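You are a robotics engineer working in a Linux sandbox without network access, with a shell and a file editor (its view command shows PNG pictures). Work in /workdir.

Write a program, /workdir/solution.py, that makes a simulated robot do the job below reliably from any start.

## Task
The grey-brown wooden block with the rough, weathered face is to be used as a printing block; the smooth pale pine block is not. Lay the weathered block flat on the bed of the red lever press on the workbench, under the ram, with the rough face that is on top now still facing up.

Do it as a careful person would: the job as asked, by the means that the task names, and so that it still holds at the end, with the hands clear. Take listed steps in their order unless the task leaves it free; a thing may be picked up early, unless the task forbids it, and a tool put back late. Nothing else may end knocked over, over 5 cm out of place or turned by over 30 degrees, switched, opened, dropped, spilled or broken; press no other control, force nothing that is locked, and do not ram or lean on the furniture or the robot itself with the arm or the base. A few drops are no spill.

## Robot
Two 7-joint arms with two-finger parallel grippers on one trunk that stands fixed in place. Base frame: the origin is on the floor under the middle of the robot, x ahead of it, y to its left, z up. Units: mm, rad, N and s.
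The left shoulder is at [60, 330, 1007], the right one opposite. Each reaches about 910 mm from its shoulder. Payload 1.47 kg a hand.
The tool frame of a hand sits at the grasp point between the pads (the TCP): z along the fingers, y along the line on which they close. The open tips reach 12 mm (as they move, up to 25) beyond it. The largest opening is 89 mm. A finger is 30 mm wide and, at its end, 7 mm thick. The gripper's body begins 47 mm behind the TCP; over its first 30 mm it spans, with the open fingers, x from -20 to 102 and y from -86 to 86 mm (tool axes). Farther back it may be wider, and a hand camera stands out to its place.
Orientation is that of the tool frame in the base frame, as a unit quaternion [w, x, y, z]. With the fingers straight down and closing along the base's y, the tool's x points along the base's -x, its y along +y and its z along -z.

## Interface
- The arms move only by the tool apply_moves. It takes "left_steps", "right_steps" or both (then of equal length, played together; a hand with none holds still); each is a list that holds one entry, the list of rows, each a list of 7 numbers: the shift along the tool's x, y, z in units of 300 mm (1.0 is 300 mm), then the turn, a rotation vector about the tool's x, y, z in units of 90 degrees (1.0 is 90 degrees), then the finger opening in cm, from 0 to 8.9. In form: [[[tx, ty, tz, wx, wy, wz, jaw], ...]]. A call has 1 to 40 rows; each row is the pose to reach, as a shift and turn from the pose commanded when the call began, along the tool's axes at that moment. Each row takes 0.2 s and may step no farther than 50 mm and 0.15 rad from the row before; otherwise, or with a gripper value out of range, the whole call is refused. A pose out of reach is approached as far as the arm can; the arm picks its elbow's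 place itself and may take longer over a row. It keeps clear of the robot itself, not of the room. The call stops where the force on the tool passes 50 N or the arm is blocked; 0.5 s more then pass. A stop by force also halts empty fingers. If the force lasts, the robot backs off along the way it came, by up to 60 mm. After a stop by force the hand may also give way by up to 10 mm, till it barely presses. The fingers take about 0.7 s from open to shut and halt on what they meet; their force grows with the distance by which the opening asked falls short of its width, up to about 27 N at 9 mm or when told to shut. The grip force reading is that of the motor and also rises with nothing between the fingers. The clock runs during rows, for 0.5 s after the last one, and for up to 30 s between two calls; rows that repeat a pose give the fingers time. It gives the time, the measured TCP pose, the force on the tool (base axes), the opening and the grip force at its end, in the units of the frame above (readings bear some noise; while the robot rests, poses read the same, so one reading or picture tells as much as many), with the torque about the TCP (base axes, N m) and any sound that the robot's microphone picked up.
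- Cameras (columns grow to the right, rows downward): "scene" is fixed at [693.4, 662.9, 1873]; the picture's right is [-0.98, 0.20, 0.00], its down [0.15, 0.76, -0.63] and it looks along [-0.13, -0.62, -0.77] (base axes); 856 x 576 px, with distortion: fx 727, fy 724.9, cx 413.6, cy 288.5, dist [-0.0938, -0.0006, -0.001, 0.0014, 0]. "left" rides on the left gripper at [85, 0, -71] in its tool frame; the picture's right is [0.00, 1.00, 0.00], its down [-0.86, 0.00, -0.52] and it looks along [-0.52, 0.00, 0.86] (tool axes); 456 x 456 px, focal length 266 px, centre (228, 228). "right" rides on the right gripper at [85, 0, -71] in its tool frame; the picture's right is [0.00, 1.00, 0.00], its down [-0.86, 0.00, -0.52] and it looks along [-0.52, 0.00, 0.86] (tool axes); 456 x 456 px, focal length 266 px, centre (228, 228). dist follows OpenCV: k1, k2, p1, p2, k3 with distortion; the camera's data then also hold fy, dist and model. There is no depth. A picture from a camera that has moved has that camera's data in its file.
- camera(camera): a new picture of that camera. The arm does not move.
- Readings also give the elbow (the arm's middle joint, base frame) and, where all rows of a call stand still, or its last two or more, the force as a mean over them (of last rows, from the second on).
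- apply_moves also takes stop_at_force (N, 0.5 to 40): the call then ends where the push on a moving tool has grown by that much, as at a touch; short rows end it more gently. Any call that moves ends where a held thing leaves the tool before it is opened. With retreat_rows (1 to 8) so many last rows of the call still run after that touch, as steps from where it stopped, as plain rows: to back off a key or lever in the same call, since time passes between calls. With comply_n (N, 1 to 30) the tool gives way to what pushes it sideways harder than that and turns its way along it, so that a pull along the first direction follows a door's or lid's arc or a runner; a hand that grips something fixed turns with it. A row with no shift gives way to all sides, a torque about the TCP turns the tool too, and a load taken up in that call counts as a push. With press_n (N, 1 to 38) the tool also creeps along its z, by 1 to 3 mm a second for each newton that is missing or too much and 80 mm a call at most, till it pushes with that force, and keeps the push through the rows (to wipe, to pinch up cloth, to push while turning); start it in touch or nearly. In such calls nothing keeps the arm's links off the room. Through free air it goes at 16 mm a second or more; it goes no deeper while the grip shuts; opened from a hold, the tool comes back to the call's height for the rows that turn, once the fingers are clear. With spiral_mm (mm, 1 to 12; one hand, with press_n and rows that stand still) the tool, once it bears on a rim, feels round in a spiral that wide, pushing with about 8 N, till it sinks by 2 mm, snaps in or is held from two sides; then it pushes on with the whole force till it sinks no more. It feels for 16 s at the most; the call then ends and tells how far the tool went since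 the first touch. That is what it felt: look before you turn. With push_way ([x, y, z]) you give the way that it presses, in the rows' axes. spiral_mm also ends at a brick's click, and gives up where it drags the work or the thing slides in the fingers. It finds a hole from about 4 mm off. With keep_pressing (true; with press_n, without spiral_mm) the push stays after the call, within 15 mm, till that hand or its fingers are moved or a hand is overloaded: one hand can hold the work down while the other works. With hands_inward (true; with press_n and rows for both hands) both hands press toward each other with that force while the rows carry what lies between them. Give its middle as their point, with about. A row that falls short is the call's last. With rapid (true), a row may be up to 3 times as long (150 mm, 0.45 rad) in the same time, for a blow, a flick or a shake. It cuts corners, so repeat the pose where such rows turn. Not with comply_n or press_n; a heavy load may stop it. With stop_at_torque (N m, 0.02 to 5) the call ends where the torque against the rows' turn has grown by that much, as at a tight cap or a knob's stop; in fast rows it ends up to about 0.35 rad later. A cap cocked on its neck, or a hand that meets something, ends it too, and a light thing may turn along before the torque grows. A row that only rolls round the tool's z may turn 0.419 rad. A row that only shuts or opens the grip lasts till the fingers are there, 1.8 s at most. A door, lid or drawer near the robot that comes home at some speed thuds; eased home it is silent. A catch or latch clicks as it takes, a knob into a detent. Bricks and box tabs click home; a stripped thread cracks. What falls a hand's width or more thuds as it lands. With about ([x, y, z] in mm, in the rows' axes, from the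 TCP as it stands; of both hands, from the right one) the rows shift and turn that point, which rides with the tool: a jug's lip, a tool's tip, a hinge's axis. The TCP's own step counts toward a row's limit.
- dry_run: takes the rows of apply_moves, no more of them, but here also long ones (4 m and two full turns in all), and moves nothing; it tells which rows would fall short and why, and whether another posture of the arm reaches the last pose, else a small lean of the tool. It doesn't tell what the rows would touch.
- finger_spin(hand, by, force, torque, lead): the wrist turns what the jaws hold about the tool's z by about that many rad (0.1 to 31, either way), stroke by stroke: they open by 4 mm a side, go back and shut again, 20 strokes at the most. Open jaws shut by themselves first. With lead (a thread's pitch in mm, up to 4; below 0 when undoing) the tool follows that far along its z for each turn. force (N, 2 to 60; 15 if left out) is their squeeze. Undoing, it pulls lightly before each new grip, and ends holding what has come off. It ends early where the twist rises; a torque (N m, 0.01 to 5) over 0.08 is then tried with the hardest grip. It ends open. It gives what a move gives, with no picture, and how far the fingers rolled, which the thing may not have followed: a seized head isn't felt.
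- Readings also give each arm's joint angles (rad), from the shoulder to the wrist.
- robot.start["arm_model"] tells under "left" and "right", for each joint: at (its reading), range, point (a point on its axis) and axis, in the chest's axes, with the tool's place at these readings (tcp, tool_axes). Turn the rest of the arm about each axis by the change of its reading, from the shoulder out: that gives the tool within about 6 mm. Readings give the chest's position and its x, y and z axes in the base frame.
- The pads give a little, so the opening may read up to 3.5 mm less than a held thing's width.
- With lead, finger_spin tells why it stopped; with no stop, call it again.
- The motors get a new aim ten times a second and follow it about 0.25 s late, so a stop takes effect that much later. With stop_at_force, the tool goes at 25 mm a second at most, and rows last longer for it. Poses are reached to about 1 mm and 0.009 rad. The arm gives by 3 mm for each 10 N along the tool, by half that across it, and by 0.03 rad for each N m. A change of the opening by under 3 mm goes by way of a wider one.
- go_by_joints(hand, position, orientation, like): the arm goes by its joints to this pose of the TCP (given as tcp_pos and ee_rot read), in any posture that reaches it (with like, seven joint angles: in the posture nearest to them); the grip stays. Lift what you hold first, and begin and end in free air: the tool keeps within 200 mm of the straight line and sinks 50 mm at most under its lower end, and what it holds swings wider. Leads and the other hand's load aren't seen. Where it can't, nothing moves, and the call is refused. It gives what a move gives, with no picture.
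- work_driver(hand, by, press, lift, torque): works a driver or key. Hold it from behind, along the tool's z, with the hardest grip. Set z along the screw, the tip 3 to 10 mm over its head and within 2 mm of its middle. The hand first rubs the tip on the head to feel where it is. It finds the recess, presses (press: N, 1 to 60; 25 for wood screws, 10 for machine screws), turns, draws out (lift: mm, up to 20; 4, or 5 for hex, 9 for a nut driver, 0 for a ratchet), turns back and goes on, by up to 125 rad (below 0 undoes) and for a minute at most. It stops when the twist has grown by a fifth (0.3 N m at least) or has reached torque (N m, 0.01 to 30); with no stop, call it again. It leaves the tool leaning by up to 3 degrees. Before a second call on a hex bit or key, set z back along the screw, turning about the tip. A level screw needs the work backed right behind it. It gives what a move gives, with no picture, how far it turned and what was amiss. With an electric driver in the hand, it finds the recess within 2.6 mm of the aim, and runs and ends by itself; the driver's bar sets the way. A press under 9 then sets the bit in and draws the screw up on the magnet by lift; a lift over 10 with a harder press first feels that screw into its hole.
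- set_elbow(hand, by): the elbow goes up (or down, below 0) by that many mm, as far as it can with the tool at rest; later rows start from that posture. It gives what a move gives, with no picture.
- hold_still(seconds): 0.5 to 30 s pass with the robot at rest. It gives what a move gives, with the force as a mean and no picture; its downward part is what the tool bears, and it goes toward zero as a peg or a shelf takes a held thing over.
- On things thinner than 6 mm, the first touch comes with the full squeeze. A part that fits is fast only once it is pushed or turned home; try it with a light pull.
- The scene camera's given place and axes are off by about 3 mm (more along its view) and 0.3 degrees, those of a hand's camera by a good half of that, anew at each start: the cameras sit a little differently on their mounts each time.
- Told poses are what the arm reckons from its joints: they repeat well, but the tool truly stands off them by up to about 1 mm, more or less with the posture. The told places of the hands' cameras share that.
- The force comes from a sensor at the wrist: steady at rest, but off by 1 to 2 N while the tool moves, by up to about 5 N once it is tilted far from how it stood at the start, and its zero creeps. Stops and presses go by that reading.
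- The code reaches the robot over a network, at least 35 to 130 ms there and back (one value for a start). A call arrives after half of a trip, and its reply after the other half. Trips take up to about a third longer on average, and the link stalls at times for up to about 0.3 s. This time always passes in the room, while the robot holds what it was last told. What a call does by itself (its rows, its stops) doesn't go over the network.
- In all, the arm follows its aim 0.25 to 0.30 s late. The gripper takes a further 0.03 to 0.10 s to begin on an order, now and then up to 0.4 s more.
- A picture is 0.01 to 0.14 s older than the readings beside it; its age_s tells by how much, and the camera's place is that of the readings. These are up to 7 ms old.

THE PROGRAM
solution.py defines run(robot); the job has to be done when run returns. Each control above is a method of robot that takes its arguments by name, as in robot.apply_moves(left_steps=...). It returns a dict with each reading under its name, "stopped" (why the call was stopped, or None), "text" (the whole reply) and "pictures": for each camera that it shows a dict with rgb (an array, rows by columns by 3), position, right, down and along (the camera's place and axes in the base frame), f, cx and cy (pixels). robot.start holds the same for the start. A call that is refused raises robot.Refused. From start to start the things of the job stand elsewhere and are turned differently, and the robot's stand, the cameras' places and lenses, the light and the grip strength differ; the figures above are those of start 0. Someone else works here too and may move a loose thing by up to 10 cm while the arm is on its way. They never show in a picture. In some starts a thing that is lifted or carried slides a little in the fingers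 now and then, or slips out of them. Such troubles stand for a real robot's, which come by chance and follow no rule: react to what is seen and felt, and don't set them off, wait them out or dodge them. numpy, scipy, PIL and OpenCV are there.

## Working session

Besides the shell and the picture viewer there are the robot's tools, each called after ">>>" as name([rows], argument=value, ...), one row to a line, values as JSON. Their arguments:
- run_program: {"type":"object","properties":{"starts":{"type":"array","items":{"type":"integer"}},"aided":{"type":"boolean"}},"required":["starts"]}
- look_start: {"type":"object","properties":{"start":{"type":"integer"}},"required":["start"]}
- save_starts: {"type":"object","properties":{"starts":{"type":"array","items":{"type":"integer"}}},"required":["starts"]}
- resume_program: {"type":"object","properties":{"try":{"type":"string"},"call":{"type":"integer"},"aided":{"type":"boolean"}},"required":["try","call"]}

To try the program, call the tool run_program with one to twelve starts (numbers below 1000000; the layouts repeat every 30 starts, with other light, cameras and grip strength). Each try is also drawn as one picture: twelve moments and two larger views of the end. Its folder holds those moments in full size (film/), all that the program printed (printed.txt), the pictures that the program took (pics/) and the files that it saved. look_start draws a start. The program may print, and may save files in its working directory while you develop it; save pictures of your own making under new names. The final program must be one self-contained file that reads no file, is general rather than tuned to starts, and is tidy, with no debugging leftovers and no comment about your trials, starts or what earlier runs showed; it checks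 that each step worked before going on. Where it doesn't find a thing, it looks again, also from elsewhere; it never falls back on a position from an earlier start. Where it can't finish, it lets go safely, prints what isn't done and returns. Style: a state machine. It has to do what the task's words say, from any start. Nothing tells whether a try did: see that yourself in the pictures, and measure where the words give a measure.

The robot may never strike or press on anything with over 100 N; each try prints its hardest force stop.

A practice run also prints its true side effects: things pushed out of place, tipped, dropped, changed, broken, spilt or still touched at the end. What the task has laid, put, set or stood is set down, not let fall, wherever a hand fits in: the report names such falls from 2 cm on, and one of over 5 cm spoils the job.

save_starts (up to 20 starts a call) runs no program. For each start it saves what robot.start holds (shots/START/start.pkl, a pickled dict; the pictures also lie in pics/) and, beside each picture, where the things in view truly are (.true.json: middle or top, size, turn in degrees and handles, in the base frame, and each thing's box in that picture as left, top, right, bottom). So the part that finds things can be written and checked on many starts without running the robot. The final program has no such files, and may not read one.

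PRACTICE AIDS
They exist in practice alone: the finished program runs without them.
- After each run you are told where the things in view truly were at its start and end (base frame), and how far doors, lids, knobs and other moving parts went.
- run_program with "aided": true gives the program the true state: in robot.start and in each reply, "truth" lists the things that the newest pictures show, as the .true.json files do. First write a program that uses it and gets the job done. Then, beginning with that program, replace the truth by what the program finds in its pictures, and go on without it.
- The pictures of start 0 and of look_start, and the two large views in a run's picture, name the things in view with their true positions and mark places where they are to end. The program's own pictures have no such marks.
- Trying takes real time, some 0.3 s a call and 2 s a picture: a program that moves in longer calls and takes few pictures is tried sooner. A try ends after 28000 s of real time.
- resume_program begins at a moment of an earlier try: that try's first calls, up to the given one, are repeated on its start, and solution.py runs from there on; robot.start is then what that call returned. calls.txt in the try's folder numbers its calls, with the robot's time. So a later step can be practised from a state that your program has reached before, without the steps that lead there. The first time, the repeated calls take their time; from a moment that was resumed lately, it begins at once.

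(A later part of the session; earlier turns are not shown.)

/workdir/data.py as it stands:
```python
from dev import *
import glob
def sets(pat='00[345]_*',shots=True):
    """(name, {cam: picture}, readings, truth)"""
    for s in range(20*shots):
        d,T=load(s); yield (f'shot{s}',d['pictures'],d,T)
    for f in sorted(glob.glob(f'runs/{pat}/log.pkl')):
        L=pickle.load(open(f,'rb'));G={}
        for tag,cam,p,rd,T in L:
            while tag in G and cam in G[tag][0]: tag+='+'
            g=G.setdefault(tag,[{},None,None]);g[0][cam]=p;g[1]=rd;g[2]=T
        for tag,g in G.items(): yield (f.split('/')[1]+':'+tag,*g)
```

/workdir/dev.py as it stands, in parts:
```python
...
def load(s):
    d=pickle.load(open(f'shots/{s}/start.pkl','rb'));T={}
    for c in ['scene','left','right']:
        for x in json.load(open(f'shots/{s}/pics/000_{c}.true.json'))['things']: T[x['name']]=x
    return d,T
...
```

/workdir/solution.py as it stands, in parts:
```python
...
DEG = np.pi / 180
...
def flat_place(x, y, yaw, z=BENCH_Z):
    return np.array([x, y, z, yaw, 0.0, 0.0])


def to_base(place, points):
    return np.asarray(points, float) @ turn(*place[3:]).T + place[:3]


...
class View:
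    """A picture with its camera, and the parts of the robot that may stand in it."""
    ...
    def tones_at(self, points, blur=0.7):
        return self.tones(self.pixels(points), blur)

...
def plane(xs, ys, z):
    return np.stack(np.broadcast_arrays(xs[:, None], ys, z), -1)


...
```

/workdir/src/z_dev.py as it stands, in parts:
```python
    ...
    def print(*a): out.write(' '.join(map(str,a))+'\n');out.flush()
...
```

View /workdir/pics/ends.png

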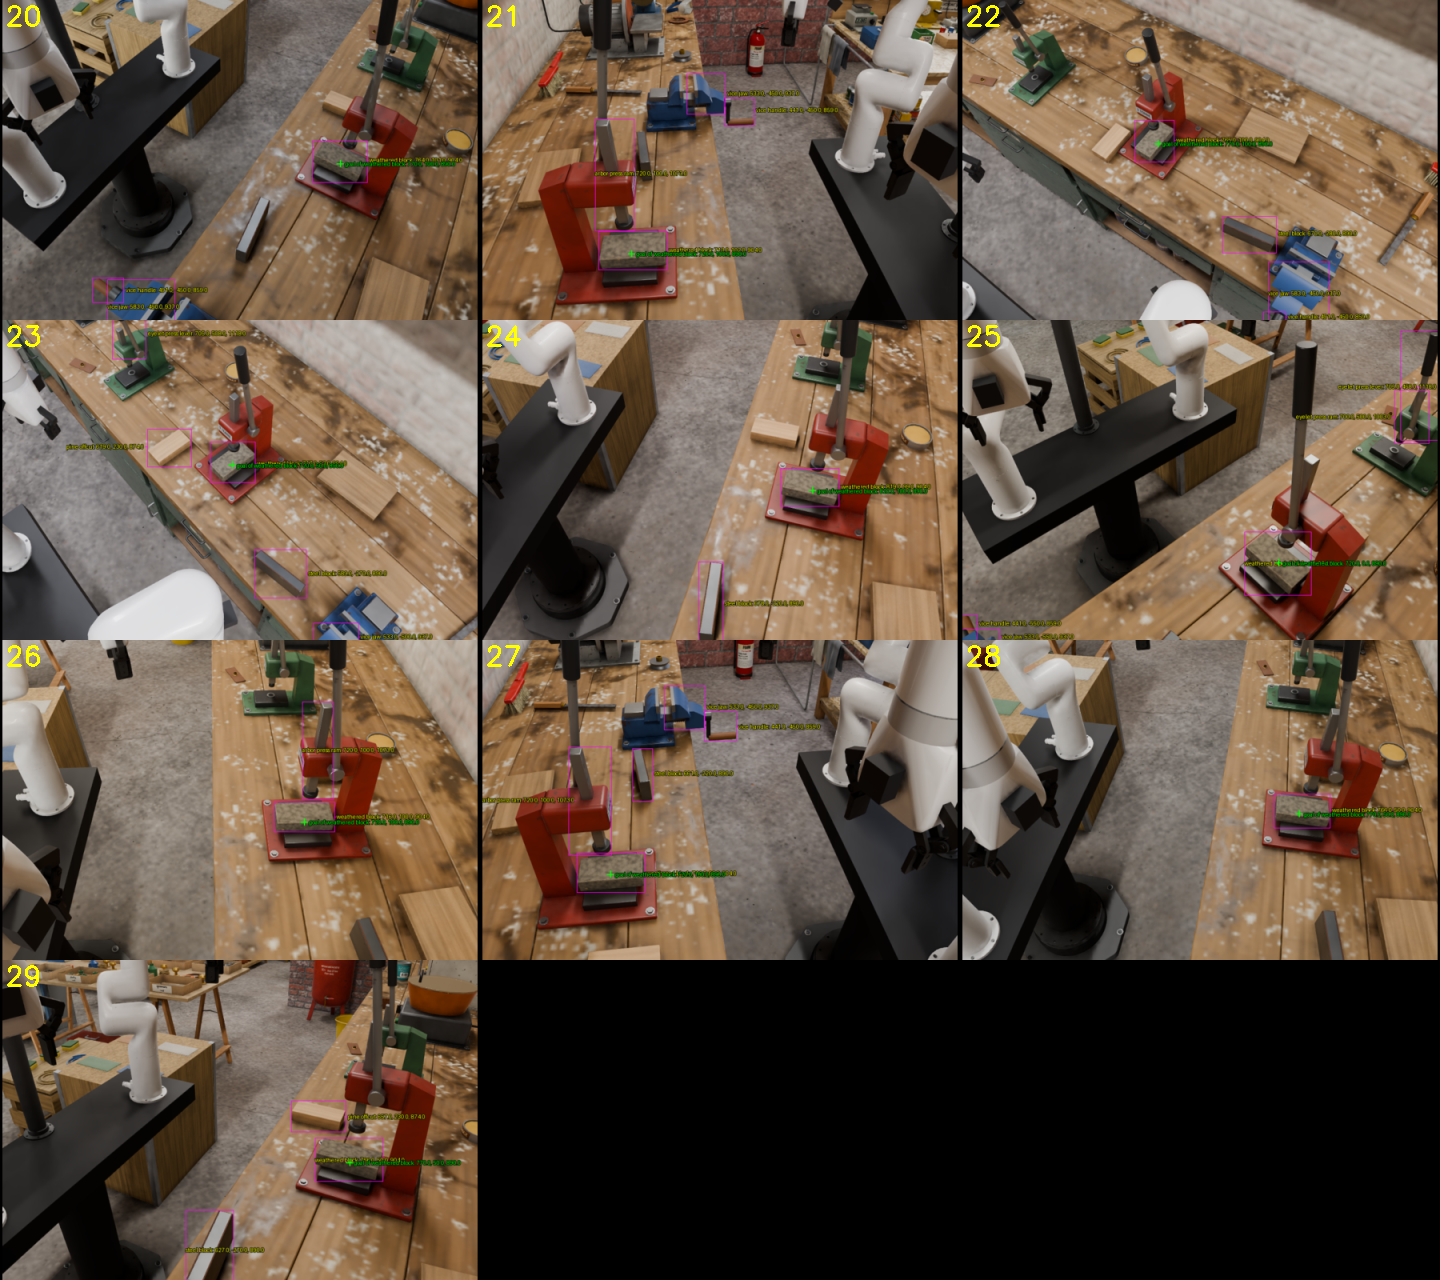

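```bash
cd /workdir && cat > v12.py <<'E'
from vt import *
import json
D={20:((780,-143,-140),(764,101,-180)),21:((594,-231,-19),(713,102,0)),22:((799,-314,162),(765,100,-180)),23:((687,-239,69),(717,53,-180)),24:((869,-55,27),(819,99,0)),25:((578,-28,66),(718,-4,0)),26:((737,-48,8),(716,100,0)),27:((594,-12,-101),(716,98,180)),28:((706,-147,-134),(766,50,180)),29:((713,-95,-30),(766,50,0)),
303:((760,-167,-141),(819,202,180)),309:((674,-63,-112),(815,103,-179)),311:((661,-79,66),(817,100,0)),312:((601,-27,12),(714,98,0)),315:((623,-184,-140),(770,102,-180)),316:((639,-17,-74),(715,147,0)),317:((613,-88,-41),(714,149,0)),319:((742,-273,38),(769,52,-180))}
def top(f,p,z,m):
    pic=json.load(open(f));pic['rgb']=cv2.imread(f[:-4]+'png')[...,::-1].copy();v=View(pic,[])
    pts=to_base(flat_place(p[0],p[1],p[2]*DEG,z),plane(np.arange(-46-m,47+m,1.),np.arange(-18-m,19+m,1.),28))
    t=np.float32(v.tones_at(pts)[...,0]);return cv2.GaussianBlur(t,(0,0),1.2)-cv2.GaussianBlur(t,(0,0),4)
for s,(a,b) in D.items():
    d=glob.glob(f'runs/01[45]_start{s}')[0];L=sorted(glob.glob(d+'/pics/*left.json'));R=sorted(glob.glob(d+'/pics/*right.json'))
    B=top(L[-1],b,890,0);A=top(R[2],a,860,7)
    c=lambda x: float(cv2.matchTemplate(A,np.ascontiguousarray(x),cv2.TM_CCOEFF_NORMED).max())
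    print(s,'same %.2f'%c(B),'mirrored %.2f %.2f'%(c(B[::-1]),c(B[:,::-1])),'turned %.2f'%c(B[::-1,::-1]))
E
python v12.py; cmp solution.py runs/015_start20/solution.py && echo identical
```

```text
20 same 0.96 mirrored 0.19 0.21 turned 0.17
21 same 0.94 mirrored 0.22 0.20 turned 0.24
22 same 0.95 mirrored 0.09 0.19 turned 0.13
23 same 0.96 mirrored 0.20 0.17 turned 0.20
24 same 0.81 mirrored 0.20 0.21 turned 0.20
25 same 0.93 mirrored 0.14 0.16 turned 0.11
26 same 0.94 mirrored 0.16 0.22 turned 0.14
27 same 0.96 mirrored 0.19 0.14 turned 0.16
28 same 0.96 mirrored 0.09 0.20 turned 0.19
29 same 0.90 mirrored 0.08 0.15 turned 0.16
303 same 0.95 mirrored 0.11 0.16 turned 0.12
309 same 0.91 mirrored 0.18 0.22 turned 0.25
311 same 0.95 mirrored 0.09 0.19 turned 0.13
312 same 0.93 mirrored 0.12 0.18 turned 0.13
315 same 0.62 mirrored 0.12 0.17 turned 0.15
316 same 0.92 mirrored 0.14 0.15 turned 0.23
317 same 0.95 mirrored 0.11 0.19 turned 0.22
319 same 0.94 mirrored 0.14 0.19 turned 0.23
identical
```

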